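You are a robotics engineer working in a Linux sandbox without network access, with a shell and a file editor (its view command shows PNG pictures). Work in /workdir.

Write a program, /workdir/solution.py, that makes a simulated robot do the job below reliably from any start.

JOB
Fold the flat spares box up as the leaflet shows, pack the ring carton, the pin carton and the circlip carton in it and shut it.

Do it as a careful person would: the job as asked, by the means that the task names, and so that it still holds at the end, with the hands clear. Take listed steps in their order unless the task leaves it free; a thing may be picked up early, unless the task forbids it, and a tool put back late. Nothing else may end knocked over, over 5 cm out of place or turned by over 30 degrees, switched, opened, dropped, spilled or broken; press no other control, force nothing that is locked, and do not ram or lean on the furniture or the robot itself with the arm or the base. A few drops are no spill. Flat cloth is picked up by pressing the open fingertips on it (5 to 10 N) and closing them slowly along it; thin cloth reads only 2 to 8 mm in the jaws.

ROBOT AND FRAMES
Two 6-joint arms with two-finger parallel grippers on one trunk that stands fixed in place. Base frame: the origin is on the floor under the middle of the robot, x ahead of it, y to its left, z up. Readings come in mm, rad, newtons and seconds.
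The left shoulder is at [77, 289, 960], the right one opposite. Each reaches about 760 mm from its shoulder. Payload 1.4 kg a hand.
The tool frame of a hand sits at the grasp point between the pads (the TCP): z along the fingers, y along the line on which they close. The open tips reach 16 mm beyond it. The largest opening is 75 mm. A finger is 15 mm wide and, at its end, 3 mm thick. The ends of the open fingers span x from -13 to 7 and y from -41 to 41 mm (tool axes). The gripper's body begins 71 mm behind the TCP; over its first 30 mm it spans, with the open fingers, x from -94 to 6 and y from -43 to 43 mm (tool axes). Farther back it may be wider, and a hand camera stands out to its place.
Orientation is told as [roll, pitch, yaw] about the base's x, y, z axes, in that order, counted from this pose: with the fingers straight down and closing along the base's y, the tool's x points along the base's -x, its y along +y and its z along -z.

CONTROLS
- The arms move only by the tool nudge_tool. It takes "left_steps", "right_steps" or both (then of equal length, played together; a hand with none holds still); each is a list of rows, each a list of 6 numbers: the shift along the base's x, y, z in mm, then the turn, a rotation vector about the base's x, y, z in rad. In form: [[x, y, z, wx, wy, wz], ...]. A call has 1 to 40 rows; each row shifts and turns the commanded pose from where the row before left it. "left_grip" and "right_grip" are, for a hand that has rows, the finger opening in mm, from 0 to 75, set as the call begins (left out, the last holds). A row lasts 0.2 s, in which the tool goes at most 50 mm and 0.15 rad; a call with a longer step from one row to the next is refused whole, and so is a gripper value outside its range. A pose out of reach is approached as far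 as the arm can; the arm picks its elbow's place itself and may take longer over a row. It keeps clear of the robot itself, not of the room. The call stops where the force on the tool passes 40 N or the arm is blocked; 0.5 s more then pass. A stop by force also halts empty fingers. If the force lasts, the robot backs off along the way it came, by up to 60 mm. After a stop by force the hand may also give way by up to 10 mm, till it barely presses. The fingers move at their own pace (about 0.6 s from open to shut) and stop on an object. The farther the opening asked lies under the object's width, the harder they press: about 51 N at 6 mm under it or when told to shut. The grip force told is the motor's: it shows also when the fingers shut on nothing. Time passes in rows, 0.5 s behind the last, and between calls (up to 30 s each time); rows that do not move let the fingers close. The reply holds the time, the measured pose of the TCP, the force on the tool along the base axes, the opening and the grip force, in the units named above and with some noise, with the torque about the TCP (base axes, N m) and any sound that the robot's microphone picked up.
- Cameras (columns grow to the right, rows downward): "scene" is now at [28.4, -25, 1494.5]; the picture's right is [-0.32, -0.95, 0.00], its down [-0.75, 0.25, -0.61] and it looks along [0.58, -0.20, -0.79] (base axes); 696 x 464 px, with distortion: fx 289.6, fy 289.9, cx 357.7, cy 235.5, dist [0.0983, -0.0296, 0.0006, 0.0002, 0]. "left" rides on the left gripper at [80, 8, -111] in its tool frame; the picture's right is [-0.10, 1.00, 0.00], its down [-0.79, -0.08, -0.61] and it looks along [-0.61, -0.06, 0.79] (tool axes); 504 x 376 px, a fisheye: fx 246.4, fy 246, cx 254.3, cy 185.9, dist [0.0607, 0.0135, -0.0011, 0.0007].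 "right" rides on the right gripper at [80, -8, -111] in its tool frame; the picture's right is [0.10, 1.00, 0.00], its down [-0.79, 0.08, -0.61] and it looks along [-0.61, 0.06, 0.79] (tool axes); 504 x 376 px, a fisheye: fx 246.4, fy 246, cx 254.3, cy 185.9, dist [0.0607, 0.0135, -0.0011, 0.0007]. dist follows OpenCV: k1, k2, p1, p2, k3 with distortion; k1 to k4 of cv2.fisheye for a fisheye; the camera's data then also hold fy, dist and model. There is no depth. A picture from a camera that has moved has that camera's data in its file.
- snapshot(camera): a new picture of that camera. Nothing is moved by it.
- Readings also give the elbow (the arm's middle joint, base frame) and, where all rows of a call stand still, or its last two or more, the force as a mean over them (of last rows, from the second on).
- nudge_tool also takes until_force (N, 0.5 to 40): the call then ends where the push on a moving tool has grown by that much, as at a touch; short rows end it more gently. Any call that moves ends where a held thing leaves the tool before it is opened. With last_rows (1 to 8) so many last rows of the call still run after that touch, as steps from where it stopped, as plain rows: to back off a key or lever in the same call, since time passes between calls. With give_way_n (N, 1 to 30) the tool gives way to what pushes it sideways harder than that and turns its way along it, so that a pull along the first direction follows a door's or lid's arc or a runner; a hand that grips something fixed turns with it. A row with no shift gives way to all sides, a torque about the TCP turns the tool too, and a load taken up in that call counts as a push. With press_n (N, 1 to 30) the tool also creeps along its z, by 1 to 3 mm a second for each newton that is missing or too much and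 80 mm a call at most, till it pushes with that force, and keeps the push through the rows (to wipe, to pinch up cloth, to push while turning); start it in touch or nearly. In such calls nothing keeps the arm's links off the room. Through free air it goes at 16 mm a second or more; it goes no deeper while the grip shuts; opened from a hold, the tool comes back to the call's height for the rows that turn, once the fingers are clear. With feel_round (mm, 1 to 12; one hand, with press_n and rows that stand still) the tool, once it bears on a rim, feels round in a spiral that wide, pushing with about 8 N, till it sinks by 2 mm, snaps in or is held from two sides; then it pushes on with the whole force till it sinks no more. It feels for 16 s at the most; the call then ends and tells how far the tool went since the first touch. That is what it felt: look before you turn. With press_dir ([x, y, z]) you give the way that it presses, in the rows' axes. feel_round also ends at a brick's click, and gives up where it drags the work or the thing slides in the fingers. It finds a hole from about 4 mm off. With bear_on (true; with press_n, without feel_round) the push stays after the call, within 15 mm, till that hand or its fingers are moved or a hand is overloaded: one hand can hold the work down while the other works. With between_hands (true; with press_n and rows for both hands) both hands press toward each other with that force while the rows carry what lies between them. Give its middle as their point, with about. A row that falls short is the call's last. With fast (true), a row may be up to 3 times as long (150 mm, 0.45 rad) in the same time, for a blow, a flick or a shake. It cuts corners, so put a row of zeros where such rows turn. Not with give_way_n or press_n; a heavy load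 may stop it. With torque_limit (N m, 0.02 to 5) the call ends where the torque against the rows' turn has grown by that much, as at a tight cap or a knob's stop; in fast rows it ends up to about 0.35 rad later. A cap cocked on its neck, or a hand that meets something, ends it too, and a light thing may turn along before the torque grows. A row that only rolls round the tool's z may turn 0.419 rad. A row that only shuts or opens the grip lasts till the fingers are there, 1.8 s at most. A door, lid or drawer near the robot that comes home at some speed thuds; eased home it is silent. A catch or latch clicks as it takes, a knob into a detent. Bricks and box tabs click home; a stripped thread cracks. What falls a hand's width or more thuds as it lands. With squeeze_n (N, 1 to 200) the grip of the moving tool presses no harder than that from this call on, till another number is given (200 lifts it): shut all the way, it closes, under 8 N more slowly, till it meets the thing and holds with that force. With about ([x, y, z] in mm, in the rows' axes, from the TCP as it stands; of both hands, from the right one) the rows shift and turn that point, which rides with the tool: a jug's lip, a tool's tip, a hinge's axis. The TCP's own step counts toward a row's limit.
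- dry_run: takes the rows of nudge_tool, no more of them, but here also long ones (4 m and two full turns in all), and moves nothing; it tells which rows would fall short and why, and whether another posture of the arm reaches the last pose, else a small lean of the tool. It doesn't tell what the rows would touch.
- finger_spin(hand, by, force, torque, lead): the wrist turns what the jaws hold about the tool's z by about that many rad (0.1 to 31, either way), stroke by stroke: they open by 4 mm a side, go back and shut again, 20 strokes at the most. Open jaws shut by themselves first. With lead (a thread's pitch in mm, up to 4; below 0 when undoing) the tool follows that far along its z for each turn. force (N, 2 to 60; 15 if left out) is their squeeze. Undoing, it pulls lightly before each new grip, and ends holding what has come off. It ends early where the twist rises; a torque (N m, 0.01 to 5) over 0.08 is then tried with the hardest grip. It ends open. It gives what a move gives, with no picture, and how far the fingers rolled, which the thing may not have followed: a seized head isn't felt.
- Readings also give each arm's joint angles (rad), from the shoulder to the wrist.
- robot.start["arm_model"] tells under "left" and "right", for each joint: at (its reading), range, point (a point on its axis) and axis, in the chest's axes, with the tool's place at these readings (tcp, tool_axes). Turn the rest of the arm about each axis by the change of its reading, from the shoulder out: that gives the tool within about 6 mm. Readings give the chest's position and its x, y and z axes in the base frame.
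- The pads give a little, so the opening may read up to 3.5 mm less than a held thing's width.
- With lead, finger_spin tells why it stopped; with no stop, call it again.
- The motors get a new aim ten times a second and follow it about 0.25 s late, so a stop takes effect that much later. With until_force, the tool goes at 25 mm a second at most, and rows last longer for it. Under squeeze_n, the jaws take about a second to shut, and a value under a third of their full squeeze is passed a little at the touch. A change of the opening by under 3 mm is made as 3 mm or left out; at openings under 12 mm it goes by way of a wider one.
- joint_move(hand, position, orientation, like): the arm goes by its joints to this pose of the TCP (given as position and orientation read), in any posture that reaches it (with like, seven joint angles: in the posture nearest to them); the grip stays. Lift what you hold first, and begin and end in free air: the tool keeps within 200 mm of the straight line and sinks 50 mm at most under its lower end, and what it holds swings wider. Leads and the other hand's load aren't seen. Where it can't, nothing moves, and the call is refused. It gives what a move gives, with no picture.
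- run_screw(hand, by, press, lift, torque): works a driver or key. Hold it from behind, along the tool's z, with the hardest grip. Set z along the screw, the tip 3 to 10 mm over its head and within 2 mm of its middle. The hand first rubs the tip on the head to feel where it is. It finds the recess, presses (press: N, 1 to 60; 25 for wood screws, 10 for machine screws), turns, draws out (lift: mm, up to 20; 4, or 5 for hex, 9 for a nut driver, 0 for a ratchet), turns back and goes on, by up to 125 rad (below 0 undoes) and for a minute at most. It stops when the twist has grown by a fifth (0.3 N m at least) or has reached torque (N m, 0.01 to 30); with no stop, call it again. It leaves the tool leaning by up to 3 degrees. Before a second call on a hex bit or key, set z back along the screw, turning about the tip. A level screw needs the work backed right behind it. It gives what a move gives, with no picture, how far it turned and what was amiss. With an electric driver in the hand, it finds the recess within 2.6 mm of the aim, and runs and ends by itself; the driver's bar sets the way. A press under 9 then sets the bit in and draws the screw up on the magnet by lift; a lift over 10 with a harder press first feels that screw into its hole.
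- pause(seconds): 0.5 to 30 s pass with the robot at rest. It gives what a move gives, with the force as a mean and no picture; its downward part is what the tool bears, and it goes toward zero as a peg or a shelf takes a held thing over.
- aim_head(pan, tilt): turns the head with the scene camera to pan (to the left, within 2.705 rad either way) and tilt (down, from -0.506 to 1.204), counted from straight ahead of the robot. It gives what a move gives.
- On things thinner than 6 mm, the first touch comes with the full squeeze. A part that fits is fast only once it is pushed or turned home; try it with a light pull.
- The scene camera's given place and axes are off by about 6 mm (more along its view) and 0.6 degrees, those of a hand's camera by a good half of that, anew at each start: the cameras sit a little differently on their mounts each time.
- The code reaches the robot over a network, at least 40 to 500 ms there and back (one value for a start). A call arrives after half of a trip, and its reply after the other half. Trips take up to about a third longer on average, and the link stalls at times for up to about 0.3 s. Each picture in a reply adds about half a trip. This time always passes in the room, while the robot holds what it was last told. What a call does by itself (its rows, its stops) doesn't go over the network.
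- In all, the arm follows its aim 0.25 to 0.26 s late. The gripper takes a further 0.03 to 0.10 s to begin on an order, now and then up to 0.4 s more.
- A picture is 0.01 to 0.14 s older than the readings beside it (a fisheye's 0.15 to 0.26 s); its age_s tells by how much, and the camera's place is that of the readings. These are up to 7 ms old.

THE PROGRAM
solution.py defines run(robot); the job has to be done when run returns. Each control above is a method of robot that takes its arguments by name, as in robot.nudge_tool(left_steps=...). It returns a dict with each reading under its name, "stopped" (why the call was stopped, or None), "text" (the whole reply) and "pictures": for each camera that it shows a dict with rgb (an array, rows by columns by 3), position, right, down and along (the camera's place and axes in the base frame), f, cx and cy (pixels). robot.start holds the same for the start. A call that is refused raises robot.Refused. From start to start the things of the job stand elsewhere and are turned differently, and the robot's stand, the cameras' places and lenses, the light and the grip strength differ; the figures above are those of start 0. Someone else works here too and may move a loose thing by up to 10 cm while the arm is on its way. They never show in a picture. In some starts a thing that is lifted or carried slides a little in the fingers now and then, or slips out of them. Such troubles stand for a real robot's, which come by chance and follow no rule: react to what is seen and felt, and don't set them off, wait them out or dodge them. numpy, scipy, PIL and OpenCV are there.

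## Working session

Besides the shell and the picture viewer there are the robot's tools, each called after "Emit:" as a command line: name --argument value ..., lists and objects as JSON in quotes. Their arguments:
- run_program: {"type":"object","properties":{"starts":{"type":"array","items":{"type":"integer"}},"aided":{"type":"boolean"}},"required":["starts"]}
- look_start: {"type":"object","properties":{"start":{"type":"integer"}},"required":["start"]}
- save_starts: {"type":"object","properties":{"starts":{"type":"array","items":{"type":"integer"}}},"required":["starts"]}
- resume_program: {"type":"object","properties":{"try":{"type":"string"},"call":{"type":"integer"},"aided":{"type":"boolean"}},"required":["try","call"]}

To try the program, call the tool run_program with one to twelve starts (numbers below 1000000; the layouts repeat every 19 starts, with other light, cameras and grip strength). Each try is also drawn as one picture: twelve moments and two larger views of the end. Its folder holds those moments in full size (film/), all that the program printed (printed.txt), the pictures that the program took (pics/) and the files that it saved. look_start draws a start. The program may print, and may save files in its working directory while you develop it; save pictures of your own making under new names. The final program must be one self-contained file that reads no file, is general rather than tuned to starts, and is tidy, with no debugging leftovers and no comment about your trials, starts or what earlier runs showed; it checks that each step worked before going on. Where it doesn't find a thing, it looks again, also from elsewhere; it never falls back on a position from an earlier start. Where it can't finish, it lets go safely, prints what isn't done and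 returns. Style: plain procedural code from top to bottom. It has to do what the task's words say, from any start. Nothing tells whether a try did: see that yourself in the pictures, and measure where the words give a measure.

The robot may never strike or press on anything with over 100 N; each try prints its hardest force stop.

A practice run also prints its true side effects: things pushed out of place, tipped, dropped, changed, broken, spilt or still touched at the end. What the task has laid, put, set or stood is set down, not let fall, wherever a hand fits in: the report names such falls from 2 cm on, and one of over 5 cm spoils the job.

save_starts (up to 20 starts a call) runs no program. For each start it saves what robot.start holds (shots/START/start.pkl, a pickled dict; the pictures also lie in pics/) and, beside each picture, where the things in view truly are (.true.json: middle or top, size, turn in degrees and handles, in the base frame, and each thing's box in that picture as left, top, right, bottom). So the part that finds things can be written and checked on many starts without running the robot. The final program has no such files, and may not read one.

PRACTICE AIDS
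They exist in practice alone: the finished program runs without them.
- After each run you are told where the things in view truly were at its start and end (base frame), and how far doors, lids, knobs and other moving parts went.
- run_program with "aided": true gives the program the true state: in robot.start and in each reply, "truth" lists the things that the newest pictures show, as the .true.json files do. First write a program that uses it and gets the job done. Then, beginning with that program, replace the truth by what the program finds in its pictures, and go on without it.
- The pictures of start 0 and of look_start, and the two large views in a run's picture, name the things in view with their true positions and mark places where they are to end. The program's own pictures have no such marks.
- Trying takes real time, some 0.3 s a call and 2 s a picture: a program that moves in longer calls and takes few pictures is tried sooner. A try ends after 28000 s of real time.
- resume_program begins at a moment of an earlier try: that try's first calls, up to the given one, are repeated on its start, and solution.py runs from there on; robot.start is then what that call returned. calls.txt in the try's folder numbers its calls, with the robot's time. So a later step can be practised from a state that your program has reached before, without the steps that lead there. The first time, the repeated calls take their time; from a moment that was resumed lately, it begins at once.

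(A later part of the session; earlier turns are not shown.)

```bash
cd /workdir && cat src/a_base.py src/b_state.py src/j_slide.py
```

```text
"""Folds a flat mailer box, packs three cartons in it and shuts it.

Lengths are in mm and angles in rad unless a name says otherwise. A pose is a
pair (position, rotation matrix) in the robot's base frame. The box frame has
its origin in the middle of the floor panel, u along the creases of the front
and back walls, v toward the lid and w up.
"""
from types import SimpleNamespace

import cv2
import numpy as np
from scipy.spatial.transform import Rotation

HANDS = ("left", "right")
OTHER = {"left": "right", "right": "left"}
EX, EY, EZ = np.eye(3)
DOWN = np.diag([-1.0, 1.0, -1.0])
DEG = np.pi / 180


class Failed(Exception):
    """A step of the job could not be done."""


# ---------------------------------------------------------------- geometry

def unit(v):
    v = np.asarray(v, float)
    return v / np.maximum(np.linalg.norm(v, axis=-1, keepdims=True), 1e-12)


def turn(rotvec):
    return Rotation.from_rotvec(rotvec).as_matrix()


def turn_between(start, end):
    return Rotation.from_matrix(end @ np.swapaxes(start, -1, -2)).as_rotvec()


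def spin(axis, angle):
    """Rotation matrices about base axis 0, 1 or 2."""
    angle = np.asarray(angle, float)
    i, j = (axis + 1) % 3, (axis + 2) % 3
    m = np.zeros(angle.shape + (3, 3))
    m[..., axis, axis] = 1
    m[..., i, i] = m[..., j, j] = np.cos(angle)
    m[..., j, i] = np.sin(angle)
    m[..., i, j] = -np.sin(angle)
    return m


def place(pose, points):
    return np.asarray(points, float) @ pose[1].T + pose[0]


def local(pose, points):
    return (np.asarray(points, float) - pose[0]) @ pose[1]


def turned(rot, points):
    return np.einsum("...ij,nj->...ni", rot, points)


def heading_of(way):
    return np.arctan2(way[1], way[0])


def between(table, at):
    """Rows of a table at fractional indices."""
    return np.stack([np.interp(at, np.arange(len(table)), column) for column in table.T], -1)


def wrap(angle):
    return (angle + np.pi) % (2 * np.pi) - np.pi


def project(lens, pose, points):
    """Pixels of base-frame points for a camera at pose."""
    q = local(pose, points)
    d = lens["dist"]
    if lens["model"] == "fisheye":
        r = np.hypot(q[..., 0], q[..., 1])
        angle = np.minimum(np.arctan2(r, q[..., 2]), 1.9)
        t = angle ** 2
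        scale = angle * (1 + t * (d[0] + t * (d[1] + t * (d[2] + t * d[3])))) / np.maximum(r, 1e-9)
        x, y = q[..., 0] * scale, q[..., 1] * scale
    else:
        depth = np.maximum(q[..., 2], 1.0)
        a, b = q[..., 0] / depth, q[..., 1] / depth
        t = np.minimum(a * a + b * b, 3.0)
        k = 1 + t * (d[0] + t * (d[1] + t * d[4]))
        x = a * k + 2 * d[2] * a * b + d[3] * (t + 2 * a * a)
        y = b * k + 2 * d[3] * a * b + d[2] * (t + 2 * b * b)
    return np.stack([lens["f"] * x + lens["cx"], lens["fy"] * y + lens["cy"]], -1)


def told_pose(picture):
    u, _, vt = np.linalg.svd(np.array([picture[k] for k in ("right", "down", "along")], float).T)
    return np.array(picture["position"], float), u @ vt


# ---------------------------------------------------------------- the arms

ARM_BASE = {"left": np.array([60.0, 300.0, 960.0]), "right": np.array([60.0, -300.0, 960.0])}
SHOULDER, UPPER_ARM, WRIST_DROP = 20.0, 264.0, 74.0
FOREARM = np.array([245.0, 0.0, 60.0])
WRIST_IN_TOOL = np.array([-44.0, 0.0, -166.3])
JOINT_LOW = np.array([-2.5, -1.536, 0.035, -1.536, -1.536, -2.059])
JOINT_HIGH = np.array([2.5, 2.059, 3.054, 1.536, 1.536, 2.059])
LINK_MASS = np.array([1.3, 0.95, 0.45, 0.4, 0.75])


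def chain(hand, q):
    """Tool position and rotation, and a point on and the axis of each joint."""
    q = np.asarray(q, float)
    yaw = spin(2, q[..., 0])
    fore = q[..., 1] + q[..., 2] - np.pi / 2
    pitch = yaw @ spin(1, fore + q[..., 3] - np.pi / 2)
    side = pitch @ spin(0, q[..., 4])
    rot = side @ spin(2, q[..., 5]) @ DOWN
    shoulder = ARM_BASE[hand] + yaw[..., 0] * SHOULDER
    elbow = shoulder + (yaw @ spin(1, q[..., 1]))[..., 2] * UPPER_ARM
    knuckle = elbow + yaw @ spin(1, fore) @ FOREARM
    wrist = knuckle - pitch[..., 2] * WRIST_DROP
    points = np.stack([ARM_BASE[hand] + 0 * wrist, shoulder, elbow, knuckle, wrist, wrist], -2)
    axes = np.stack([yaw[..., 2], yaw[..., 1], yaw[..., 1], yaw[..., 1], pitch[..., 0], side[..., 2]], -2)
    return wrist - rot @ WRIST_IN_TOOL, rot, points, axes


def solve_joints(hand, position, rot):
    """Joint angles for tool poses, and how far (rad) they stay inside their ranges."""
    wrist = position + rot @ WRIST_IN_TOOL - ARM_BASE[hand]
    q0 = np.arctan2(wrist[..., 1], wrist[..., 0])
    m = spin(2, -q0) @ rot @ DOWN
    q4 = -np.arcsin(np.clip(m[..., 1, 2], -1, 1))
    pitch = np.arctan2(m[..., 0, 2], m[..., 2, 2])
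    q5 = np.arctan2(m[..., 1, 0], m[..., 1, 1])
    r = np.hypot(wrist[..., 0], wrist[..., 1]) - SHOULDER + WRIST_DROP * np.sin(pitch)
    z = wrist[..., 2] + WRIST_DROP * np.cos(pitch)
    fore = np.linalg.norm(FOREARM)
    cos_bend = (r * r + z * z - UPPER_ARM ** 2 - fore ** 2) / (2 * UPPER_ARM * fore)
    bend = np.arccos(np.clip(cos_bend, -1, 1))
    q1 = np.arctan2(r, z) - np.arctan2(fore * np.sin(bend), UPPER_ARM + fore * np.cos(bend))
    q2 = bend + np.arctan2(FOREARM[2], FOREARM[0])
    q = np.stack([q0, q1, q2, pitch - q1 - q2 + np.pi, q4, q5], -1)
    room = np.minimum(q - JOINT_LOW, JOINT_HIGH - q).min(-1)
    return q, np.minimum(room, bend - 0.2 - np.maximum(cos_bend - 1, 0) * 3)


def gravity_load(hand, q):
    """Rough torque (N m) of the arm's weight about each joint."""
    tool, _, points, axes = chain(hand, q)
    ends = np.concatenate([points[..., 1:5, :], (0.75 * points[..., 5, :] + 0.25 * tool)[..., None, :],
                           (0.45 * points[..., 5, :] + 0.55 * tool)[..., None, :]], -2)
    middles = (ends[..., :-1, :] + ends[..., 1:, :]) / 2
    lever = middles[..., None, :, :] - points[..., :, None, :]
    carried = np.arange(1, 6)[None, :] >= np.arange(6)[:, None]
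    moment = (lever * (carried * LINK_MASS)[..., None]).sum(-2)
    return -9.81e-3 * (moment[..., 1] * axes[..., 0] - moment[..., 0] * axes[..., 1])


def twist_matrix(points, axes, at):
    """Shift and turn of the point at for a unit turn about each axis."""
    return np.vstack([np.cross(axes, at - points).T, axes.T])


# The hand, in tool axes. A finger is a claw: rows give z, its x from and to, and its thickness.
FINGER = np.array([[16, -5, 6, 2.5], [8, -11, 6.7, 3.5], [0, -18, 7.3, 6], [-10, -27, 8, 8.5], [-22, -37, 9, 12],
                   [-40, -55, 10.5, 19], [-50, -75, 11.5, 24], [-62, -94, 12, 25]])
TIP = np.array([0.5, 0.0, 16.0])


def finger_points(opening, side):
    z = np.array([16, 12, 8, 4, 0, -5, -10, -16, -22, -28, -34, -40, -45, -50, -56, -62.0])
    back, front, thick = (np.interp(-z, -FINGER[:, 0], FINGER[:, k]) for k in (1, 2, 3))
    return np.array([[x, side * (opening / 2 + y), z[i]] for i in range(len(z))
                     for x in np.linspace(back[i], front[i], 2 + int((front[i] - back[i]) / 25))
                     for y in (0, thick[i])])


def grid_points(xs, ys, zs):
    return np.stack(np.meshgrid(xs, ys, zs), -1).reshape(-1, 3).astype(float)


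PALM = grid_points(np.linspace(-94, 15, 5), np.linspace(-48, 48, 5), [-63, -92])
BARREL = np.array([[-44 + 32 * np.cos(a), 32 * np.sin(a), z]
                   for a in np.arange(8) * np.pi / 4 for z in (-120, -160, -195)])
CAMERA_BODY = np.vstack([grid_points([68, 108], [-25, 25], [-102, -142]), grid_points([15, 40], [-6, 6], [-120])])


def hand_parts(opening):
    return [finger_points(opening, 1), finger_points(opening, -1), PALM, BARREL, CAMERA_BODY]


# ---------------------------------------------------------------- the box

HALF_CARD = 1.5
WALL_U, WALL_V, WALL_H = 96.5, 71.5, 48.1


def mirrored(half):
    return half + [(-u, v) for u, v in half[::-1]]


def box_panels():
    """Name, parent, a point of its crease, the way it extends from there, and its flat outline."""
    panels = [("floor", None, (0, 0), (0, 0), mirrored([(96.5, -71.5), (96.5, 71.5)]))]
    for s, tag in ((-1, "-"), (1, "+")):
        side = [(96.5, -68.3), (144.6, -68.3), (144.6, 68.3), (96.5, 68.3)]
        front = [(99.8, -68.3), (99.8, -126.8), (132, -126.8), (142.7, -107), (142.7, -68.3)]
        back = [(99.8, 68.3), (142.4, 68.3), (142.4, 105), (132.2, 124), (99.8, 124)]
        panels += [("side" + tag, "floor", (s * 96.5, 0), (s, 0), [(s * u, v) for u, v in side]),
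                   ("front ear" + tag, "side" + tag, (0, -68.3), (0, -1), [(s * u, v) for u, v in front]),
                   ("back ear" + tag, "side" + tag, (0, 68.3), (0, 1), [(s * u, v) for u, v in back])]
    panels += [("front", "floor", (0, -71.5), (0, -1), mirrored([(97.8, -119.6), (97.8, -71.5)])),
               ("rim", "front", (0, -119.6), (0, -1), mirrored([(94, -126.6), (94, -119.6)])),
               ("inner", "rim", (0, -126.6), (0, -1), mirrored([(91, -170.6), (94, -126.6)])),
               ("back", "floor", (0, 71.5), (0, 1), mirrored([(96, 71.5), (96, 119.6)])),
               ("lid", "back", (0, 119.6), (0, 1), mirrored([(92, 119.6), (92, 252.6)])),
               ("flap", "lid", (0, 252.6), (0, 1), mirrored([(86, 252.6), (75.5, 292)]))]
    wing = [(92, 127), (104, 130.5), (112, 138.3), (122, 152.3), (131.4, 171), (131.4, 231), (92, 245)]
    for s, tag in ((-1, "-"), (1, "+")):
        panels.append(("wing" + tag, "lid", (s * 92, 0), (s, 0), [(s * u, v) for u, v in wing]))
    names = [p[0] for p in panels]
    made = []
    for name, parent, point, way, outline in panels:
        corners = np.array(outline, float)
        ahead = np.roll(corners, -1, 0) - corners
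        normals = unit(ahead[:, ::-1] * [1, -1])
        normals *= np.sign(((corners - corners.mean(0)) * normals).sum(1))[:, None]
        index = len(made)
        made.append(SimpleNamespace(
            name=name, parent=names.index(parent) if parent else -1, point=np.array([*point, 0.0]),
            way=np.array([*way, 0.0]), axis=np.cross([*way, 0.0], EZ), corners=corners, normals=normals,
            limits=(corners * normals).sum(1),
            line=(made[names.index(parent)].line + [index]) if parent else []))
    return made


PANELS = box_panels()
INDEX = {p.name: i for i, p in enumerate(PANELS)}
TAG = {-1: "-", 1: "+"}
FRONT_PANELS = ("front", "rim", "inner", "front ear-", "front ear+")
LOCKED_PANELS = FRONT_PANELS + ("side-", "side+")
MOVED_BY = np.array([[k in p.line for k in range(1, len(PANELS))] for p in PANELS])


def panel_poses(box, folds):
    """Pose of every panel's flat coordinates; folds has the crease angle of each panel but the floor."""
    poses = [box]
    for panel, angle in zip(PANELS[1:], folds):
        rot = turn(panel.axis * angle)
        parent = poses[panel.parent]
        poses.append((place(parent, panel.point - rot @ panel.point), parent[1] @ rot))
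    return poses


def outside(panel, flat_points):
    """How far points of a panel's plane lie outside its outline (below 0: inside)."""
    beyond = panel.normals @ flat_points[..., :2].reshape(-1, 2).T - panel.limits[:, None]
    return beyond.max(0).reshape(flat_points.shape[:-1])


def panel_distance(panel, pose, points):
    q = local(pose, points)
    return np.sqrt(np.maximum(outside(panel, q), 0) ** 2 + q[..., 2] ** 2) - HALF_CARD


def ray_depths(poses, eye, points, grow=0.0):
    """For each panel, where the rays from eye meet it, as a share of the way to points."""
    depths = np.full((len(PANELS), len(points)), np.inf)
    for k, (panel, pose) in enumerate(zip(PANELS, poses)):
        start = local(pose, eye)
        way = (points - eye) @ pose[1]
        share = -start[2] / np.where(np.abs(way[:, 2]) < 1e-9, 1e-9, way[:, 2])
        hit = (share > 0) & (outside(panel, start + way * share[:, None]) < grow)
        depths[k, hit] = share[hit]
    return depths


def outline_samples(step=5.0):
    """Points on the panels' edges: panel, place, outward normal, and whether the edge is a crease."""
    rows = []
    for k, panel in enumerate(PANELS):
        for a, b, normal in zip(panel.corners, np.roll(panel.corners, -1, 0), panel.normals):
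            length = np.linalg.norm(b - a)
            beyond = (a + b) / 2 + 0.5 * normal
            own = k > 0 and outside(PANELS[panel.parent], beyond) < 0
            if any(c.parent == k and outside(c, beyond) < 0 for c in PANELS) or length < 9:
                continue
            for s in np.linspace(3, length - 3, max(2, int(length / step))):
                p = a + (b - a) * s / length
                if panel.name == "inner" and normal[1] < -0.9:
                    if min(abs(abs(p[0]) - 35.5), abs(abs(p[0]) - 68.5)) < 3:
                        continue
                    p = p - [0, 3.1 * (35.5 < abs(p[0]) < 68.5)]
                rows.append([k, *p, 0, *normal, 0, own])
    rows = np.array(rows)
    return SimpleNamespace(panel=rows[:, 0].astype(int), at=rows[:, 1:4], normal=rows[:, 4:7], crease=rows[:, 7] > 0)


EDGES = outline_samples()

# ---------------------------------------------------------------- what is known
# One Kalman filter holds the box's pose, its crease angles, the head camera's error and, for each
# arm, the errors that lie between its motors' readings and its true hand and camera.

FOLDS, HEAD = slice(6, 20), slice(20, 26)
STAND = [0, 1, 5]  # the box's x, y and yaw
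JOINT_TERMS = 7
ARM_SPREAD = np.concatenate([
    [.015, .015, .015, .04, .04, .04], [.002, .002, .002, .003, .003, .003], [.008] * 6, [.008] * 6,
    [0, .001, .002, .01, .02, .02], [.002, .001, .001, .002, .002, .003], [0, 0, 0, .003, .003, .003],
    [3, 3, 3, .006, .006, .006], [2.5, 2.5, 2.5, .005, .005, .005]]) + 1e-6
ARM = {hand: slice(26 + i * len(ARM_SPREAD), 26 + (i + 1) * len(ARM_SPREAD)) for i, hand in enumerate(HANDS)}
HOME_JOINTS = np.array([0.0, 0.5, 1.6, 0.8, 0.0, 0.0])
TABLE_GUESS = 740.0
JOINT_LAG = np.array([.007, .006, .016, .016, .014, .013])
LAG_PER_LOAD = np.array([0, .0019, 0, .003, 0, 0])
JOINT_STIFFNESS = np.array([80.0, 80.0, 80.0, 10.0, 10.0, 10.0])  # N m per rad between aim and reading
JOINT_FLEX = np.array([.0006, .0006, .0012, .008, .009, .009])     # rad per N m between reading and link


def told_tool(reply, hand):
    rot = Rotation.from_euler("xyz", reply[hand + "_orientation"]).as_matrix() @ DOWN
    return np.array(reply[hand + "_position"], float), rot


def new_job(robot):
    start = robot.start
    spread = np.concatenate([[1, 1, 15, 1e-4, 1e-4, 1e-2], [1e-3] * 14, [4, 4, 6, .008, .008, .008],
                             ARM_SPREAD, ARM_SPREAD])
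    job = SimpleNamespace(robot=robot, x=np.zeros(len(spread)), cov=np.diag(spread ** 2), arms={}, reply=start,
                          cartons={}, packed={}, leaflet=(np.array([3000.0, 0, 0]), np.eye(3)), table=None,
                          footing=None,
                          clicks=0, locked=False, random=np.random.default_rng(0), variety=0.0, tried=[])
    job.x[2] = TABLE_GUESS + HALF_CARD
    for hand in HANDS:
        tool = told_tool(start, hand)
        camera = told_pose(start["pictures"][hand])
< truncated lines 341-379 >
...t(job, name, angle, spread):
    """Tells the filter that a crease has been moved."""
    i = FOLDS.start + INDEX[name] - 1
    job.x[i] = angle
    job.cov[i, :] = job.cov[:, i] = 0
    job.cov[i, i] = spread ** 2


def expect_curl(job, angle, spread):
    """Tells the filter the angle between the front and the inner wall, which the rim's two creases share."""
    share = np.interp(angle, [0, 60 * DEG, np.pi], [0, 52 * DEG, 78 * DEG])
    expect(job, "rim", share, spread)
    expect(job, "inner", angle - share, 4 * DEG)


def crease_spreads(job):
    return np.sqrt(np.diag(job.cov)[FOLDS])


def doubt(job, creases, spread):
    """Tells the filter that creases (panel indices) may have given, but for those that the tabs have locked."""
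    i = [FOLDS.start + k - 1 for k in creases if not (job.locked and PANELS[k].name in LOCKED_PANELS)]
    job.cov[i, i] += spread ** 2


def loosen(job, shift=0.0, folds=0.0):
    """Tells the filter that the box may have slid and its bent creases may have crept."""
    job.cov[STAND, STAND] += (shift * np.array([1, 1, 1 / 120])) ** 2
    doubt(job, 1 + np.flatnonzero(np.abs(job.x[FOLDS]) > 3 * DEG), folds)


def twin(job):
    """A copy of the job whose filter may be changed freely."""
    return SimpleNamespace(**{**vars(job), "x": job.x.copy(), "cov": job.cov.copy()})


def joint_terms(hand, q, way):
    """What each joint's error is made of: a constant, a wandering rest, runout, sag and play."""
    load = gravity_load(hand, q)
    one = np.ones_like(load)
    return np.stack([one, one, np.sin(q - HOME_JOINTS), np.cos(q - HOME_JOINTS) - 1,
                     load - [0, 7, 5, 0.4, 0, 0], way * one, np.tanh(load / 0.05)], -2)


def arm_errors(job, hand):
    values = job.x[ARM[hand]].reshape(-1, 6)
    return values[:JOINT_TERMS], values[JOINT_TERMS], values[JOINT_TERMS + 1]


def true_chain(job, hand, q, way):
    joints, foot, _ = arm_errors(job, hand)
    position, rot, points, axes = chain(hand, q + (joint_terms(hand, q, way) * joints).sum(-2))
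    lean = (ARM_BASE[hand] + foot[:3], turn(foot[3:]))
    return (place(lean, position - ARM_BASE[hand]), lean[1] @ rot,
            place(lean, points - ARM_BASE[hand]), axes @ lean[1].T)


def joint_lag(job, hand, q):
    """How far each joint stays behind its aim through friction."""
    return (JOINT_LAG + LAG_PER_LOAD * np.abs(gravity_load(hand, q))) * job.arms[hand].lag_scale


def joint_strain(job, hand):
    """The torque (N m) with which each joint pushes, beyond what friction explains."""
    arm = job.arms[hand]
    lag = 1.2 * joint_lag(job, hand, arm.q)
    return JOINT_STIFFNESS * (arm.aim - arm.q - np.clip(arm.aim - arm.q, -lag, lag))


def tool_pose(job, hand):
    arm = job.arms[hand]
    return true_chain(job, hand, arm.q - JOINT_FLEX * joint_strain(job, hand), arm.way)[:2]


def tip_place(job, hand, tip=TIP):
    return place(tool_pose(job, hand), tip)


def motor_joints(job, hand, position, rot):
    """The joint readings at which the true hand has these poses, and their room to the joints' ends."""
    joints, foot, _ = arm_errors(job, hand)
    lean = (ARM_BASE[hand] + foot[:3], turn(foot[3:]))
    true, room = solve_joints(hand, local(lean, position) + ARM_BASE[hand], lean[1].T @ rot)
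    q = true - joints[0]
    q = true - (joint_terms(hand, q, 0.0) * joints).sum(-2)
    slack = np.minimum(np.minimum(q - JOINT_LOW, JOINT_HIGH - q).min(-1), q[..., 2] - 0.44)
    return q, np.where(room < -0.1, room, slack)


def camera_mount(job, hand):
    mount, error = job.arms[hand].mount, arm_errors(job, hand)[2]
    return mount[0] + error[:3], turn(error[3:]) @ mount[1]


def camera_state(job, name, picture):
    """The camera's true pose, and how a change of the filter's state shifts and turns it."""
    told = told_pose(picture)
    slope = np.zeros((6, len(job.x)))
    if name == "scene":
        error = job.x[HEAD]
        slope[:, HEAD] = np.kron(np.eye(2), told[1])
        return (place(told, error[:3]), told[1] @ turn(error[3:])), slope
    arm = job.arms[name]
    rot = told[1] @ arm.mount[1].T
    q = solve_joints(name, told[0] - rot @ arm.mount[0], rot)[0]
    position, rot, points, axes = true_chain(job, name, q, arm.way)
    mount = camera_mount(job, name)
    eye = place((position, rot), mount[0])
    twist = twist_matrix(points, axes, eye)
    foot = np.hstack([np.eye(6)[:, :3], twist_matrix(ARM_BASE[name], np.eye(3), eye)])
    slope[:, ARM[name]] = np.hstack([twist * term for term in joint_terms(name, q, arm.way)]
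                                    + [foot, np.kron(np.eye(2), rot)])
    return (eye, rot @ mount[1]), slope


def absorb(job, slope, prior, change, posterior):
    """Takes into the filter what a fit found out about the quantities slope @ state."""
    gain = np.linalg.solve(prior, slope @ job.cov).T
    job.x = job.x + gain @ change
    job.cov = job.cov - gain @ (prior - posterior) @ gain.T
    job.cov = (job.cov + job.cov.T) / 2


def take_reply(job, reply):
    job.reply = reply
    job.clicks += sum(line.count("click") for line in reply["text"].splitlines() if line.startswith("heard"))
    for hand in HANDS:
        arm = job.arms[hand]
        q = solve_joints(hand, *told_tool(reply, hand))[0]
        keep = np.exp(-np.linalg.norm(q - arm.q) ** 1.5 / 0.8)
        i = np.arange(6, 12) + ARM[hand].start
        job.x[i] *= keep
        job.cov[i, :] *= keep
        job.cov[:, i] *= keep
        job.cov[i, i] += (1 - keep ** 2) * ARM_SPREAD[6:12] ** 2
        arm.q, arm.opening = q, reply[hand + "_grip_width"]


def arm_shapes(job, hand):
    """Point clouds whose hulls cover the hand and the arm's links."""
    arm = job.arms[hand]
    position, rot, points, axes = true_chain(job, hand, arm.q, arm.way)
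    ball = unit(grid_points([-1, 0, 1], [-1, 0, 1], [-1, 0, 1]))
    links = [np.concatenate([a + (b - a) * s + ball * radius for s in np.linspace(0, 1, 4)])
             for a, b, radius in ((points[0] - [0, 0, 60], points[1], 60), (points[1], points[2], 58),
                                  (points[2], points[3], 62), (points[3], points[4], 62),
                                  (points[4], points[4] + 80 * axes[4], 38))]
    return [place((position, rot), part) for part in hand_parts(arm.opening)] + links


# ---------------------------------------------------------------- sliding the box to where the hands can work

def stand_poses(job, stands):
    """Poses of the box for rows of x, y and yaw."""
    return np.concatenate([stands[..., :2], np.full_like(stands[..., :1], job.x[2])], -1), spin(2, stands[..., 2])


def stand_costs(job, stands):
    """Rates places for the box by its room from other things and by how well the table bears its floor."""
    poses = panel_poses((np.zeros(3), np.eye(3)), job.x[FOLDS])
    outline = np.vstack([place(pose, EDGES.at[EDGES.panel == k][::4]) for k, pose in enumerate(poses)])
    origins, rots = stand_poses(job, stands)
    points = origins[..., None, :] + turned(rots, outline)
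    gaps = np.minimum(thing_gaps(job, points), block_gaps(SHELF_POSE, SHELF_HALF, points) - 10).min(-1)
    floor = origins[..., None, :] + turned(rots, grid_points([-WALL_U, WALL_U], [-WALL_V, WALL_V], [0]))
    return crowding(gaps, 8, 28) + 3 * (~on_table(job, floor)).sum(-1)


def wall_pinches(job):
    """Spots and tool rotations, in the box frame, at which a standing wall can be pinched, and what they cost."""
    leans = np.arange(-40, 41, 10)
    if job.locked:
        walls = [(HOLD_SPOTS["front"][::2], tool_choices(np.pi / 2, [0], leans, [90, 270]))]
    else:
        walls = [(grid_points([s * (WALL_U + 24 / np.tan(fold(job, "side" + TAG[s])))], [-30, 0, 30], [24]),
                  tool_choices(heading_of(-s * EX), [12, 0, -10], leans, [90, 270]))
                 for s in (-1, 1) if fold(job, "side" + TAG[s]) > 62 * DEG]
    pairs = [(spot, rot) for spots, rots in walls for spot in spots for rot in rots]
    return np.reshape([p[0] for p in pairs], (-1, 3)), np.reshape([p[1] for p in pairs], (-1, 3, 3))


def slide_pieces(job, route):
    """Splits a route of the box into pieces that one pinch each can do. Returns None if it cannot be done."""
    spots, rots = wall_pinches(job)
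    held = spots - np.einsum("nij,nj->ni", rots, lowest_point(rots) * [1, 0, 1])
    origins, axes = stand_poses(job, route)
    positions, turns = origins + np.einsum("kij,nj->nki", axes, held), axes @ rots[:, None]
    touched = FRONT_PANELS if job.locked else ("side-", "side+")
    balls = arm_balls("left", np.zeros((len(rots), 6)), positions[:, 0], turns[:, 0], PINCH_OPENING)
    gaps = card_gaps(present_panels(job), balls, touched, FINGER_SIDE != 0)[:, :-len(LINK_BALLS)].min(1)
    costs = np.full((2,) + positions.shape[:2], np.inf)
    for i, hand in enumerate(HANDS):
        for k in range(len(route)):
            rated = path_costs(job, hand, positions[:, k, None], turns[:, k, None], PINCH_OPENING, [], np.zeros(3))
            costs[i, rated.keep, k] = rated.costs + (crowding(gaps, 3, 10) + 2 * (1 + rots[:, 2, 2]))[rated.keep]
    pieces, first = [], 0
    while first < len(route) - 1:
        worst = np.maximum.accumulate(costs[..., first:], -1)
        steps = (worst < 3).sum(-1) - 1
        if steps.max() < 1 or len(pieces) > 3:
            return None
        i, n = np.unravel_index(worst[..., steps.max()].argmin(), steps.shape)
        pieces.append(SimpleNamespace(hand=HANDS[i], spot=spots[n], rot=rots[n],
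                                      route=route[first:first + steps.max() + 1]))
        first += steps.max()
    return pieces


def plan_slide(job, goal):
    """A clear way for the box to the place goal, as pieces, or None."""
    start, count = job.x[STAND], 120
    moves = np.tile([*(goal - start)[:2], wrap(goal[2] - start[2])], (count, 1))
    if abs(moves[0, 2]) > 2:
        moves[::2, 2] -= np.sign(moves[0, 2]) * 2 * np.pi
    share = np.linspace(0, 1, int(np.linalg.norm(moves[0] * [1, 1, 300]) / 22) + 6)[:, None]
    bows = job.random.normal(0, 1, (2, count, 1, 3)) * np.linspace(0, 1, count)[:, None, None] * [80, 80, 0.3]
    routes = start + share * moves[:, None] + bows[0] * np.sin(np.pi * share) + bows[1] * np.sin(2 * np.pi * share) / 2
    crowded = stand_costs(job, routes)
    crowded = (crowded - crowded[0, 0] * (1 - share[:, 0]) ** 2).max(1)
    lengths = np.linalg.norm(np.diff(routes, axis=1) * [1, 1, 200], axis=-1).sum(1)
    for k in np.argsort(crowded + lengths / 200)[:3]:
        pieces = slide_pieces(job, routes[k]) if crowded[k] < 2.5 else None
        if pieces:
            return pieces
    return None


def slide_box(job, piece):
    """Pinches a wall and slides the box along a route."""
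    hand = piece.hand
    park(job, OTHER[hand])
    pinch_wall(job, hand, piece.spot, box_pose(job.x)[1] @ piece.rot)
    tool, box, thickness = tool_pose(job, hand), box_pose(job.x), job.arms[hand].opening
    held = local(box, tool[0]), box[1].T @ tool[1]
    share = np.linspace(0, 1, 2 * len(piece.route))
    route = between(piece.route, share * (len(piece.route) - 1))
    off = job.x[STAND] - route[0]
    origins, axes = stand_poses(job, route + np.outer(1 - share, [*off[:2], wrap(off[2])]))
    origins[:-1, 2] += 3
    stopped = follow(job, {hand: (origins + axes @ held[0], axes @ held[1])})
    tool = tool_pose(job, hand)
    rot = tool[1] @ held[1].T
    job.x[STAND] = *(tool[0] - rot @ held[0])[:2], heading_of(rot[:, 0])
    loosen(job, 6, 3 * DEG)
    if stopped or job.arms[hand].opening < thickness - 1.2:
        raise Failed("the box did not follow the hand")
    stand_off(job, hand)
    aim_head(job, heading_of(job.x))
    glance(job, hand)


def imagined(job, stand):
    """A copy of the job with the box at another place and both hands free."""
    trial = twin(job)
    trial.x[STAND] = stand
    trial.arms = {hand: SimpleNamespace(**{**vars(arm), "holds": None}) for hand, arm in job.arms.items()}
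    return trial


def stands_to_try(job, liked):
    """Free places for the box, well apart, from those nearest to a liked one on.

    For a box whose lid lies to the right, the mirror images of the liked places count too.
    """
    if np.cos(job.x[5]) < 0:
        liked = liked + [(x, -y, 180 - yaw) for x, y, yaw in liked]
    stands = grid_points(np.arange(260, 541, 15), np.arange(-300, 301, 15), np.arange(-180, 180, 7.5) * DEG)

    def apart(other):
        offsets = stands - other
        return np.hypot(np.hypot(offsets[:, 0], 0.6 * offsets[:, 1]), 130 * wrap(offsets[:, 2]))

    ranks = np.min([apart([x, y, yaw * DEG]) for x, y, yaw in liked], 0) + 0.12 * apart(job.x[STAND])
    nearest = np.argsort(ranks)[:9000]
    stands, ranks = stands[nearest], ranks[nearest]
    costs = stand_costs(job, stands)
    ranks = np.where(costs < 1.5, ranks + 25 * costs, np.inf)
    picks = []
    while len(picks) < 80 and np.isfinite(ranks.min()):
        picks.append(stands[ranks.argmin()])
        ranks[apart(picks[-1]) < 32] = np.inf
    return picks


def find_plan(job, move):
    """Plans a move. Where the hands cannot do it well, the box is first slid to a better place."""
    plan = move.planner(job, move)
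    if plan.total > move.fair and len(wall_pinches(job)[0]):
        best, pieces = plan.total - 1, []
        for tried, stand in enumerate(stands_to_try(job, move.liked)):
            if best < move.fair - 1 + 0.12 * tried and (pieces or tried > 24):
                break
            total = move.planner(imagined(job, stand), move).total
            way = plan_slide(job, stand) if total < best else None
            if way:
                best, pieces = total, way
        for piece in pieces:
            slide_box(job, piece)
        if pieces:
            plan = move.planner(job, move)
    if plan is NO_PLAN:
        raise Failed("the hands cannot get at the box")
    return plan


def let_go(job):
    """Frees both hands, the one that holds the box down last, and parks them."""
    for hand in sorted(HANDS, key=lambda h: job.arms[h].holds is not None):
        if np.linalg.norm(tool_pose(job, hand)[0] - park_pose(hand)[0]) > 40:
            stand_off(job, hand, np.clip(job.x[2] + 72 - tip_place(job, hand)[2], 45, 75))
    first, second = sorted(HANDS, key=lambda h: -tool_pose(job, h)[0][2])
    try:
        park(job, first)
    except Failed:
        stand_off(job, first)
    park(job, second)
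    park(job, first)


def try_move(job, move, attempt):
    """Plans and plays a move; later attempts go about it differently. After trouble it lets go and looks again."""
    job.variety, before = 0.5 * attempt, job.x[FOLDS].copy()
    job.tried = job.tried if attempt else []
    try:
        job.tried = job.tried + [find_plan(job, move)]
        move.player(job, move, job.tried[-1])
    except (Failed, job.robot.Refused):
        let_go(job)
        doubt(job, PANELS[INDEX[move.panel]].line, 20 * DEG)
        look_again(job)
    if (job.x[FOLDS] - before).max() > 8 * DEG:
        job.tried = []
    job.variety = 0.0
```

```bash
cd /workdir && sed -n 30,75p src/b_state.py; cat src/e_motion.py src/f_clear.py
```

```text
    job = SimpleNamespace(robot=robot, x=np.zeros(len(spread)), cov=np.diag(spread ** 2), arms={}, reply=start,
                          cartons={}, packed={}, leaflet=(np.array([3000.0, 0, 0]), np.eye(3)), table=None,
                          footing=None,
                          clicks=0, locked=False, random=np.random.default_rng(0), variety=0.0, tried=[])
    job.x[2] = TABLE_GUESS + HALF_CARD
    for hand in HANDS:
        tool = told_tool(start, hand)
        camera = told_pose(start["pictures"][hand])
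        q = solve_joints(hand, *tool)[0]
        job.arms[hand] = SimpleNamespace(
            q=q, aim=q.copy(), way=np.zeros(6), opening=start[hand + "_grip_width"], lost=0.001,
            mount=(local(tool, camera[0]), tool[1].T @ camera[1]), lag_scale=np.ones(6), holds=None,
            hold_aim=None, gripping=False, load=None)
    return job


def box_pose(x):
    return x[:3].copy(), spin(2, x[5]) @ spin(1, x[4]) @ spin(0, x[3])


def in_box(job, point):
    return place(box_pose(job.x), point)


def box_heading(job, way):
    """Base-frame heading of a level direction of the box frame."""
    return job.x[5] + heading_of(way)


def table_height(job):
    return job.x[2] - HALF_CARD


def present_panels(job):
    return panel_poses(box_pose(job.x), job.x[FOLDS])


def folded(job, angles):
    """The panels' poses with some creases at other angles."""
    return panel_poses(box_pose(job.x), [angles.get(p.name, now) for p, now in zip(PANELS[1:], job.x[FOLDS])])


def fold(job, name):
    return job.x[FOLDS][INDEX[name] - 1]


# ---------------------------------------------------------------- moving

ROW_SHIFT, ROW_TURN = 46.0, 0.14
MOST_LEAD = 84.0  # how far the motors' aim may lie beyond the hand before the arm counts as blocked


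def lead_size(leads):
    """A lead counts for more if it is upward."""
    return np.linalg.norm(leads + 20 * EZ, axis=-1)


def lead_joints(job, hand, path):
    """Aims that make the joints follow path in spite of their friction, and the way each last went."""
    arm = job.arms[hand]
    lag = joint_lag(job, hand, path)
    play = arm_errors(job, hand)[0][5]
    before, way = arm.q + play * arm.way - JOINT_FLEX * joint_strain(job, hand), arm.way.copy()
    aims = []
    for q, dead in zip(path, lag):
        way = np.clip(way + (q - before) / 0.0015, -1, 1)
        aims.append(q + way * (dead - play))
        before = q
    return np.array(aims), way


def rows_for(hand, aims):
    """Splits each step between aims so that no row is too long. Returns the number of rows for each step."""
    position, rot = chain(hand, aims)[:2]
    shift = np.linalg.norm(np.diff(position, axis=0), axis=1)
    angle = np.linalg.norm(turn_between(rot[:-1], rot[1:]), axis=1)
    return np.maximum(np.ceil(np.maximum(shift / ROW_SHIFT, angle / ROW_TURN) * 1.04), 1).astype(int)


def send(job, aims, grips=None, rest=0, **options):
    """Plays joint aims (the same number for each hand named). Returns why it stopped early, or None."""
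    aims = {hand: np.vstack([job.arms[hand].aim, a, np.repeat(a[-1:], rest, 0)]) for hand, a in aims.items()}
    parts = np.max([rows_for(hand, a) for hand, a in aims.items()], 0)
    times = np.r_[0, np.concatenate([k + np.arange(1, n + 1) / n for k, n in enumerate(parts)])]
    for first in range(0, len(times) - 1, 40):
        call = dict(options)
        for hand in aims:
            some = between(aims[hand], times[first:first + 41])
            position, rot = chain(hand, some)[:2]
            rows = np.hstack([np.diff(position, axis=0), turn_between(rot[:-1], rot[1:])])
            call[hand + "_steps"] = rows.round(6).tolist()
            if first == 0 and grips and grips.get(hand) is not None:
                call[hand + "_grip"] = float(grips[hand])
            job.arms[hand].aim = some[-1]
        reply = job.robot.nudge_tool(**call)
        take_reply(job, reply)
        if reply["stopped"] or "out of reach" in reply["text"]:
            for hand in aims:
                job.arms[hand].aim, job.arms[hand].lost = job.arms[hand].q.copy(), 0.03
            return reply["stopped"] or "out of reach"
    return None


def within_lead(hand, q, aims, offsets, most=MOST_LEAD):
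    """The aims with as much of the offsets as keeps them near enough to the joints q."""
    shares = np.linspace(1, 0, 26)[:, None, None]
    sizes = lead_size(chain(hand, aims + shares * offsets)[0] - chain(hand, q)[0])
    return aims + shares[np.argmax((sizes < most) | (shares[..., 0] == 0), 0), 0] * offsets


def follow(job, paths, grips=None, rest=0, free=False, pushes=None, beside=None, surge=0, **options):
    """Moves true hands through poses, one for each row. With free, nothing touches them at the end.

    Till the last rows, the pushes may take a lead that is greater by surge.
    """
    aims, ways, starts = dict(beside or {}), {}, {}
    for hand, (positions, rots) in paths.items():
        q, room = motor_joints(job, hand, positions, rots)
        if room.min() < -0.03:
            raise Failed(f"the {hand} hand cannot reach where it is needed")
        aims[hand], ways[hand] = lead_joints(job, hand, q)
        if pushes and hand in pushes:
            most = MOST_LEAD + surge * np.clip(np.arange(len(q))[::-1] / 3, 0, 1)
            aims[hand] = within_lead(hand, q, aims[hand], push_offset(hand, q, pushes[hand]), most)
        aims[hand] = np.clip(aims[hand], JOINT_LOW + 0.005, JOINT_HIGH - 0.005)
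        starts[hand] = np.vstack([job.arms[hand].q, q])
    stopped = send(job, aims, grips, rest, **options)
    for hand in paths:
        job.arms[hand].way = ways[hand]
        if free and not stopped:
            learn_lag(job, hand, starts[hand])
    return stopped


def learn_lag(job, hand, path):
    """After a free move, corrects the aim that the robot is thought to hold, by where the joints came to rest."""
    arm = job.arms[hand]
    went = np.array([(path[-1] - path[k]) * arm.way for k in range(max(len(path) - 4, 0), len(path) - 1)]).max(0)
    clear = went > 0.006 + 2 * (arm.lost > 0.01) * JOINT_LAG
    lag = joint_lag(job, hand, arm.q)
    miss = (arm.aim - arm.q - arm.way * lag) * clear
    gain = arm.lost ** 2 / (arm.lost ** 2 + 0.003 ** 2)
    arm.aim = arm.aim - gain * miss
    arm.lag_scale = np.clip(arm.lag_scale + 0.08 * (1 - gain) * miss * arm.way / lag, 0.6, 1.6)
    arm.lost = np.hypot(np.sqrt(1 - gain * clear) * arm.lost, 0.0005)


def push_offset(hand, q, pushes):
    """How far beyond q the joints have to be aimed for the fingertips to press with these forces (N).

    Three more columns, if there are any, give a moment (N mm).
    """
    pushes = np.asarray(pushes, float)[..., None, :]
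    position, rot, points, axes = chain(hand, q)
    torques = (np.cross(axes, (position + rot @ TIP)[..., None, :] - points) * pushes[..., :3]).sum(-1)
    if pushes.shape[-1] > 3:
        torques = torques + (axes * pushes[..., 3:]).sum(-1)
    return torques / 1000 * (1 / JOINT_STIFFNESS + JOINT_FLEX)


def line(start, end, step=25.0, tip=TIP, rows=None):
    """Poses from start (left out) to end that move the point tip along a straight line."""
    a, b = place(start, tip), place(end, tip)
    rotvec = turn_between(start[1], end[1])
    rows = rows or int(max(np.linalg.norm(b - a) / step, np.linalg.norm(rotvec) / min(step / 220, 0.11))) + 1
    share = np.arange(1, rows + 1)[:, None] / rows
    rots = turn(share * rotvec) @ start[1]
    return a + share * (b - a) - rots @ tip, rots


def at_tip(point, rot, tip=TIP):
    return np.asarray(point, float) - rot @ tip, rot


def joined(*paths):
    return np.concatenate([p[0] for p in paths]), np.concatenate([p[1] for p in paths])


def settle(job, hand, pose, tip=TIP, within=1.2, tries=4):
    """Corrects a free hand till the point tip is where pose puts it."""
    for _ in range(tries):
        if np.linalg.norm(tip_place(job, hand, tip) - place(pose, tip)) < within:
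            break
        follow(job, {hand: line(tool_pose(job, hand), pose, tip=tip, rows=1)}, free=True)


def slide(job, hand, pose, step=25.0, grip=None, tip=TIP, free=True, **options):
    return follow(job, {hand: line(tool_pose(job, hand), pose, step, tip)}, {hand: grip}, free=free, **options)


def through(job, hand, points, rot, tip, forces=None, brace=None, **options):
    """Takes the tool's point tip through points, one for each row, while the holding hand bears the forces brace."""
    points = np.asarray(points, float)
    path = (points - rot @ tip, np.broadcast_to(rot, (len(points), 3, 3)))
    helper, beside = job.arms[OTHER[hand]], {}
    if brace is not None and helper.holds is not None:
        offsets = push_offset(OTHER[hand], helper.q, np.asarray(brace) * [-0.6, -0.6, 0])
        beside[OTHER[hand]] = within_lead(OTHER[hand], helper.q, helper.hold_aim, offsets, MOST_LEAD + 15)
    if follow(job, {hand: path}, pushes=None if forces is None else {hand: np.asarray(forces)}, beside=beside, **options):
        raise Failed(f"the {hand} hand was stopped at the box")


def wait(job, seconds):
    take_reply(job, job.robot.pause(seconds=seconds))


def shut_jaws(job, hand, squeeze):
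    """Grips with a squeeze (N). Returns the opening."""
    arm = job.arms[hand]
    arm.gripping = True
    send(job, {hand: arm.aim[None]}, {hand: 0}, rest=8, squeeze_n=squeeze)
    return arm.opening


def open_jaws(job, hand, opening):
    arm = job.arms[hand]
    for _ in range(3):
        send(job, {hand: arm.aim[None]}, {hand: opening}, rest=2, squeeze_n=200)
        if arm.opening > opening - 6:
            arm.gripping, arm.load = False, None
            return
    raise Failed(f"the {hand} hand does not open")


def tool_choices(toward, tilts, leans, twists, sift=True):
    """Rotations whose fingertips tilt toward a heading and lean across it (degrees)."""
    tilt, lean, twist = grid_points(tilts, leans, twists).T * DEG
    rots = spin(2, toward) @ spin(1, -tilt) @ spin(0, lean) @ spin(2, twist) @ DOWN
    return rots[rots[:, 2, 2] < -0.62] if sift else rots


def hand_rotation(heading, lean, lean_heading=None):
    """The fingers' tips lean toward lean_heading; upright, the camera looks toward heading."""
    lean_heading = heading if lean_heading is None else lean_heading
    return spin(2, lean_heading) @ spin(1, -np.asarray(lean)) @ spin(2, heading - np.asarray(lean_heading)) @ DOWN


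def bearing(hand, point):
    return heading_of(point[:2] - ARM_BASE[hand][:2])


def park_pose(hand):
    side = np.sign(ARM_BASE[hand][1])
    return np.array([310.0, side * 380, 1040.0]), hand_rotation(side * 0.3, 0.33)


# ---------------------------------------------------------------- keeping clear

FINGER_BALLS = np.array([[x, y, z, r] for xs, y, z, r in (
    ((-4, 3), 1.4, 13, 3), ((-8.5, -2.5, 3.5), 1.9, 7, 3.5), ((-13.5, -5.5, 3), 3, 0, 4.5),
    ((-20.5, -9, 2.5), 4.2, -9, 5.5), ((-28, -13, 2), 5.8, -20, 7), ((-39.5, -19.5, 0.5), 8.3, -34, 9.5),
    ((-63, -42, -21, -1.5), 12, -51, 13)) for x in xs])
BODY_BALLS = np.array([[x, y, -79, 18] for x in (-78, -52, -26, -1) for y in (-31, 0, 31)]
                      + [[-44, 0, z, 36] for z in (-115, -150, -180)]
                      + [[88, 0, -122, 32], [50, 0, -120, 13], [22, 0, -120, 16]])
# Rows: the joint at which a link begins, a share of its length, the radius, and a shift along the wrist's axis.
LINK_BALLS = np.array([[3, 1, 32, 85], [3, 1, 33, 45], [3, 0.5, 42, 0], [3, 0, 45, 0], [2, 0.85, 42, 0],
                       [2, 0.65, 45, 0], [2, 0.45, 50, 0], [2, 0.22, 60, 0], [2, 0, 68, 0], [1, 0.7, 48, 0],
                       [1, 0.45, 48, 0]])
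RADII = np.concatenate([FINGER_BALLS[:, 3], FINGER_BALLS[:, 3], BODY_BALLS[:, 3], LINK_BALLS[:, 2]])
FINGER_SIDE = np.repeat([1, -1, 0], [len(FINGER_BALLS)] * 2 + [len(BODY_BALLS) + len(LINK_BALLS)])
NEAR_TIP = np.concatenate([FINGER_BALLS[:, 2] > -12] * 2 + [np.zeros(len(BODY_BALLS) + len(LINK_BALLS), bool)])
CAMERA_BALL = 2 * len(FINGER_BALLS) + len(BODY_BALLS) - 3
COARSE = ~NEAR_TIP | (RADII == 4.5)
SHELF_POSE, SHELF_HALF = (np.array([0.0, 0.0, 852.0]), np.eye(3)), np.array([168.0, 425.0, 28.0])
WIDE, PINCH_OPENING = 75.0, 38.0


def arm_balls(hand, q, position, rot, opening):
    """Middles of the balls that cover a hand at these poses, and its arm."""
    fingers = [FINGER_BALLS[:, :3] * [1, side, 1] for side in (1, -1)]
    spread = (rot[..., 1] * np.asarray(opening)[..., None] / 2)[..., None, :] * FINGER_SIDE[:-len(LINK_BALLS), None]
    points, axes = chain(hand, q)[2:]
    first, share = LINK_BALLS[:, 0].astype(int), LINK_BALLS[:, 1:2]
    links = points[..., first, :] * (1 - share) + points[..., first + 1, :] * share + axes[..., 4:5, :] * LINK_BALLS[:, 3:]
    return np.concatenate([position[..., None, :] + spread + turned(rot, np.vstack(fingers + [BODY_BALLS[:, :3]])), links], -2)


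def present_balls(job, hand):
    arm = job.arms[hand]
    return arm_balls(hand, arm.q, *tool_pose(job, hand), arm.opening)


def shelf_gaps(balls):
    gaps = block_gaps(SHELF_POSE, SHELF_HALF, balls) - RADII - 6
    gaps[..., -2:] = np.inf
    return gaps


def room_gaps(job, balls):
    """Each ball's distance from the table, the robot's shelf, the leaflet and the loose cartons."""
    gaps = np.minimum(shelf_gaps(balls) + RADII, thing_gaps(job, balls))
    own_arm = np.linalg.norm(balls[..., -6:, :] - balls[..., CAMERA_BALL, None, :], axis=-1) - RADII[-6:]
    gaps[..., CAMERA_BALL] = np.minimum(gaps[..., CAMERA_BALL], own_arm.min(-1, initial=999))
    return np.minimum(gaps, np.where(NEAR_TIP, np.inf, balls[..., 2] - job.x[2] - HALF_CARD)) - RADII


def card_gaps(poses, balls, touched=(), touching=NEAR_TIP):
    """Each ball's distance from the raised panels. Balls marked in touching may meet the touched ones;
    a name with ~ before it is left out altogether."""
    gaps = np.full(balls.shape[:-1], 99.0)
    heights = balls[..., 2] - RADII
    for panel, pose in zip(PANELS, poses):
        top = (panel.corners @ pose[1][2, :2]).max() + pose[0][2]
        if top > poses[0][0][2] + 2 and "~" + panel.name not in touched:
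            near = (heights < top + 25) & ~(touching & (panel.name in touched))
            gaps[near] = np.minimum(gaps[near], panel_distance(panel, pose, balls[near]))
    return np.where(gaps < 99, gaps - RADII, gaps)


def arms_gap(balls, others):
    """Least distance of each set of balls from the sets of the other arm."""
    a = balls[..., COARSE, :].astype(np.float32)
    b = others[..., COARSE, :].reshape(-1, 3).astype(np.float32)
    squares = (a * a).sum(-1)[..., None] + (b * b).sum(-1) - 2 * a @ b.T
    gaps = np.sqrt(np.maximum(squares, 0)) - np.resize(RADII[COARSE], len(b)).astype(np.float32)
    return (gaps.min(-1) - RADII[COARSE]).min(-1)


def crowding(gap, least, ample):
    """A cost that is 0 for an ample gap, 1 for the least that will do, and soon far more below it."""
    short = np.maximum(ample - gap, 0) / (ample - least)
    return short ** 2 + 30 * np.maximum(short - 1, 0)


def aimed_balls(hand, q, forces, opening):
    """The balls where the motors aim while they push, which the robot keeps clear of itself, and the joints' room."""
    aims = q + push_offset(hand, q, forces)
    return arm_balls(hand, aims, *chain(hand, aims)[:2], opening), np.minimum(aims - JOINT_LOW, JOINT_HIGH - aims).min(-1)


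def path_costs(job, hand, positions, rots, opening, stages, forces, touched=(), touching=NEAR_TIP):
    """Rates candidate paths (first axis). stages has the panels' poses at each step (second axis)."""
    q, room = motor_joints(job, hand, positions, rots)
    costs = crowding(room.min(1), 0.06, 0.35) + 40 * (np.abs(np.diff(q, axis=1)) > 1.2).any((1, 2))
    keep = np.flatnonzero(costs < 6)
    balls = arm_balls(hand, q[keep], positions[keep], rots[keep], opening)
    gaps = room_gaps(job, balls)
    for k, poses in enumerate(stages):
        gaps[:, k] = np.minimum(gaps[:, k], card_gaps(poses, balls[:, k], touched, touching))
    costs = costs[keep] + crowding((gaps / np.where(FINGER_SIDE != 0, 1.0, 2.0)).min((1, 2), initial=99), 3, 10)
    keep, balls, costs = keep[costs < 8], balls[costs < 8], costs[costs < 8]
    aimed, room = aimed_balls(hand, q[keep], np.broadcast_to(forces, q.shape[:2] + np.shape(forces)[-1:])[keep], opening)
    costs += crowding(room.min(1), 0.03, 0.12) + crowding(shelf_gaps(aimed).min((1, 2), initial=99), 6, 22)
    costs += crowding(MOST_LEAD - lead_size(aimed[..., 0, :] - balls[..., 0, :]).max(1, initial=0), -8, 20)
    costs += job.variety * job.random.random(len(costs))
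    return SimpleNamespace(keep=keep, costs=costs, balls=balls, aimed=aimed)


def hand_gaps(job, hand, q, opening, poses):
    """The balls of a free hand at these joint positions, and its clearance at each."""
    position, rot = true_chain(job, hand, q, 0.0)[:2]
    balls = arm_balls(hand, q, position, rot, opening)
    gaps = np.minimum(room_gaps(job, balls), card_gaps(poses, balls)).min(1)
    gaps = np.minimum(gaps, (balls[:, NEAR_TIP, 2].min(1) - table_height(job) - 6))
    if job.arms[hand].load is not None:
        load = position[:, None] + turned(rot, job.arms[hand].load)
        apart = [panel_distance(panel, pose, load) for panel, pose in zip(PANELS, poses)]
        gaps = np.minimum(gaps, np.min(apart + [thing_gaps(job, load), load[..., 2] - table_height(job)], (0, 2)))
    other = job.arms[OTHER[hand]]
    aimed = aimed_balls(OTHER[hand], other.aim, np.zeros(3), other.opening)[0]
    return balls, np.minimum(gaps, arms_gap(balls, np.array([present_balls(job, OTHER[hand]), aimed])) - 12)


def random_step(job, hand, q):
    """Joint positions near q, more often higher up and nearer to where the hand parks."""
    random = job.random
    position, rot = true_chain(job, hand, q, 0.0)[:2]
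    home = motor_joints(job, hand, *park_pose(hand))[0]
    way = (EZ * random.uniform(0.2, 1) + unit((ARM_BASE[hand] - position) * [1, 1, 0]) * random.uniform(0, 0.7)
           + random.normal(0, 0.35, 3) * [1, 1, 0])
    step, room = motor_joints(job, hand, position + random.uniform(20, 110) * way, rot)
    if room < 0.1 or random.random() < 0.3:
        step = q + (home - q) * random.uniform(0, 0.5, 6) + random.normal(0, 0.08, 6) - [0, 0.1, 0, 0, 0, 0]
    return np.clip(step, JOINT_LOW + [0.1, 0.1, 0.45, 0.1, 0.1, 0.1], JOINT_HIGH - 0.1)


def find_route(job, hand, goal, opening, detour):
    """Joint positions through which the hand gets clear of everything to the joints goal."""
    start, poses = job.arms[hand].q, present_panels(job)
    ends, end_gaps = hand_gaps(job, hand, np.array([start, goal]), opening, poses)

    def clear(a, b, slack):
        balls, gaps = hand_gaps(job, hand, np.linspace(a, b, int(np.abs(b - a).max() / 0.04) + 2), opening, poses)
        need = np.linalg.norm(balls[:, None] - ends, axis=-1).max(-1) * 0.2 + np.minimum(end_gaps, 15) - 3
        return (gaps >= np.minimum(need.min(1), 18) - slack).all()

    trees, route = ([[start]], [[goal]]), [start, goal]
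    for attempt in range(1200):
        slack = attempt / 100
        if attempt == 0 and not detour and clear(start, goal, slack):
            break
        tree, other = trees[attempt % 2], trees[1 - attempt % 2]
        branch = tree[job.random.integers(len(tree))]
        step = random_step(job, hand, branch[-1])
        if clear(branch[-1], step, slack):
            tree.append(branch + [step])
            meeting = other[job.random.integers(len(other) // 2, len(other))]
            if clear(step, meeting[-1], slack):
                route = (tree[-1] + meeting[::-1])[::1 - 2 * (attempt % 2)]
                break
    else:
        raise Failed(f"no clear way was found for the {hand} hand")
    short = [0, 1] if detour else [0]
    while short[-1] < len(route) - 1:
        short.append(next((k for k in range(len(route) - 1, short[-1] + 1, -1)
                           if clear(route[short[-1]], route[k], slack)), short[-1] + 1))
    return [route[k] for k in short]


def route_poses(job, hand, route):
    """Poses along a route of joint positions, one for each row, that slow down toward its end."""
    fine = np.concatenate([np.linspace(a, b, 30) for a, b in zip(route, route[1:])])
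    tips = chain(hand, fine)[0]
    length = np.r_[0, np.cumsum(np.maximum(np.abs(np.diff(fine, axis=0)).max(1) / 0.1,
                                           np.linalg.norm(np.diff(tips, axis=0), axis=1) / 34) + 1e-6)]
    share = np.sin(np.linspace(0, 1.25, int(length[-1] * 1.2) + 3)[1:]) / np.sin(1.25)
    q = np.stack([np.interp(share * length[-1], length, fine[:, j]) for j in range(6)], 1)
    return true_chain(job, hand, q, 0.0)[:2]


def travel(job, hand, pose, grip=None):
    """Takes a free hand to a pose by a clear route, and by another if the robot declines the first."""
    goal, room = motor_joints(job, hand, *pose)
    if room < -0.03:
        raise Failed(f"the {hand} hand cannot reach where it is needed")
    for attempt in range(3):
        opening = job.arms[hand].opening
        route = find_route(job, hand, goal, opening if grip is None else max(grip, opening), attempt)
        stopped = follow(job, {hand: route_poses(job, hand, route)}, {hand: grip}, free=True)
        if not stopped:
            return
        if stopped != "out of reach":
            break
    raise Failed(f"the {hand} hand was stopped on its way")


def stand_off(job, hand, distance=30.0):
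    """Lets go, and draws a hand back from what it touches."""
    arm = job.arms[hand]
    position, rot = tool_pose(job, hand)
    ways = [EZ - 0.6 * rot[:, 2], EZ + unit((ARM_BASE[hand] - position) * [1, 1, 0]), -rot[:, 2]]
    if arm.gripping:
        send(job, {hand: arm.q[None]}, rest=1)
        open_jaws(job, hand, min(max(PINCH_OPENING, arm.opening + 12), WIDE))
        ways, distance = ways[-1:] + ways, max(distance, 45)
    arm.holds = None
    for way in ways:
        goal = (position + distance * unit(way), rot)
        if motor_joints(job, hand, *goal)[1] > 0:
            follow(job, {hand: line(tool_pose(job, hand), goal, 12)}, free=True)
            return


def park(job, hand):
    if job.arms[hand].holds is not None:
        stand_off(job, hand)
    if np.linalg.norm(tool_pose(job, hand)[0] - park_pose(hand)[0]) > 40:
        travel(job, hand, park_pose(hand))
```

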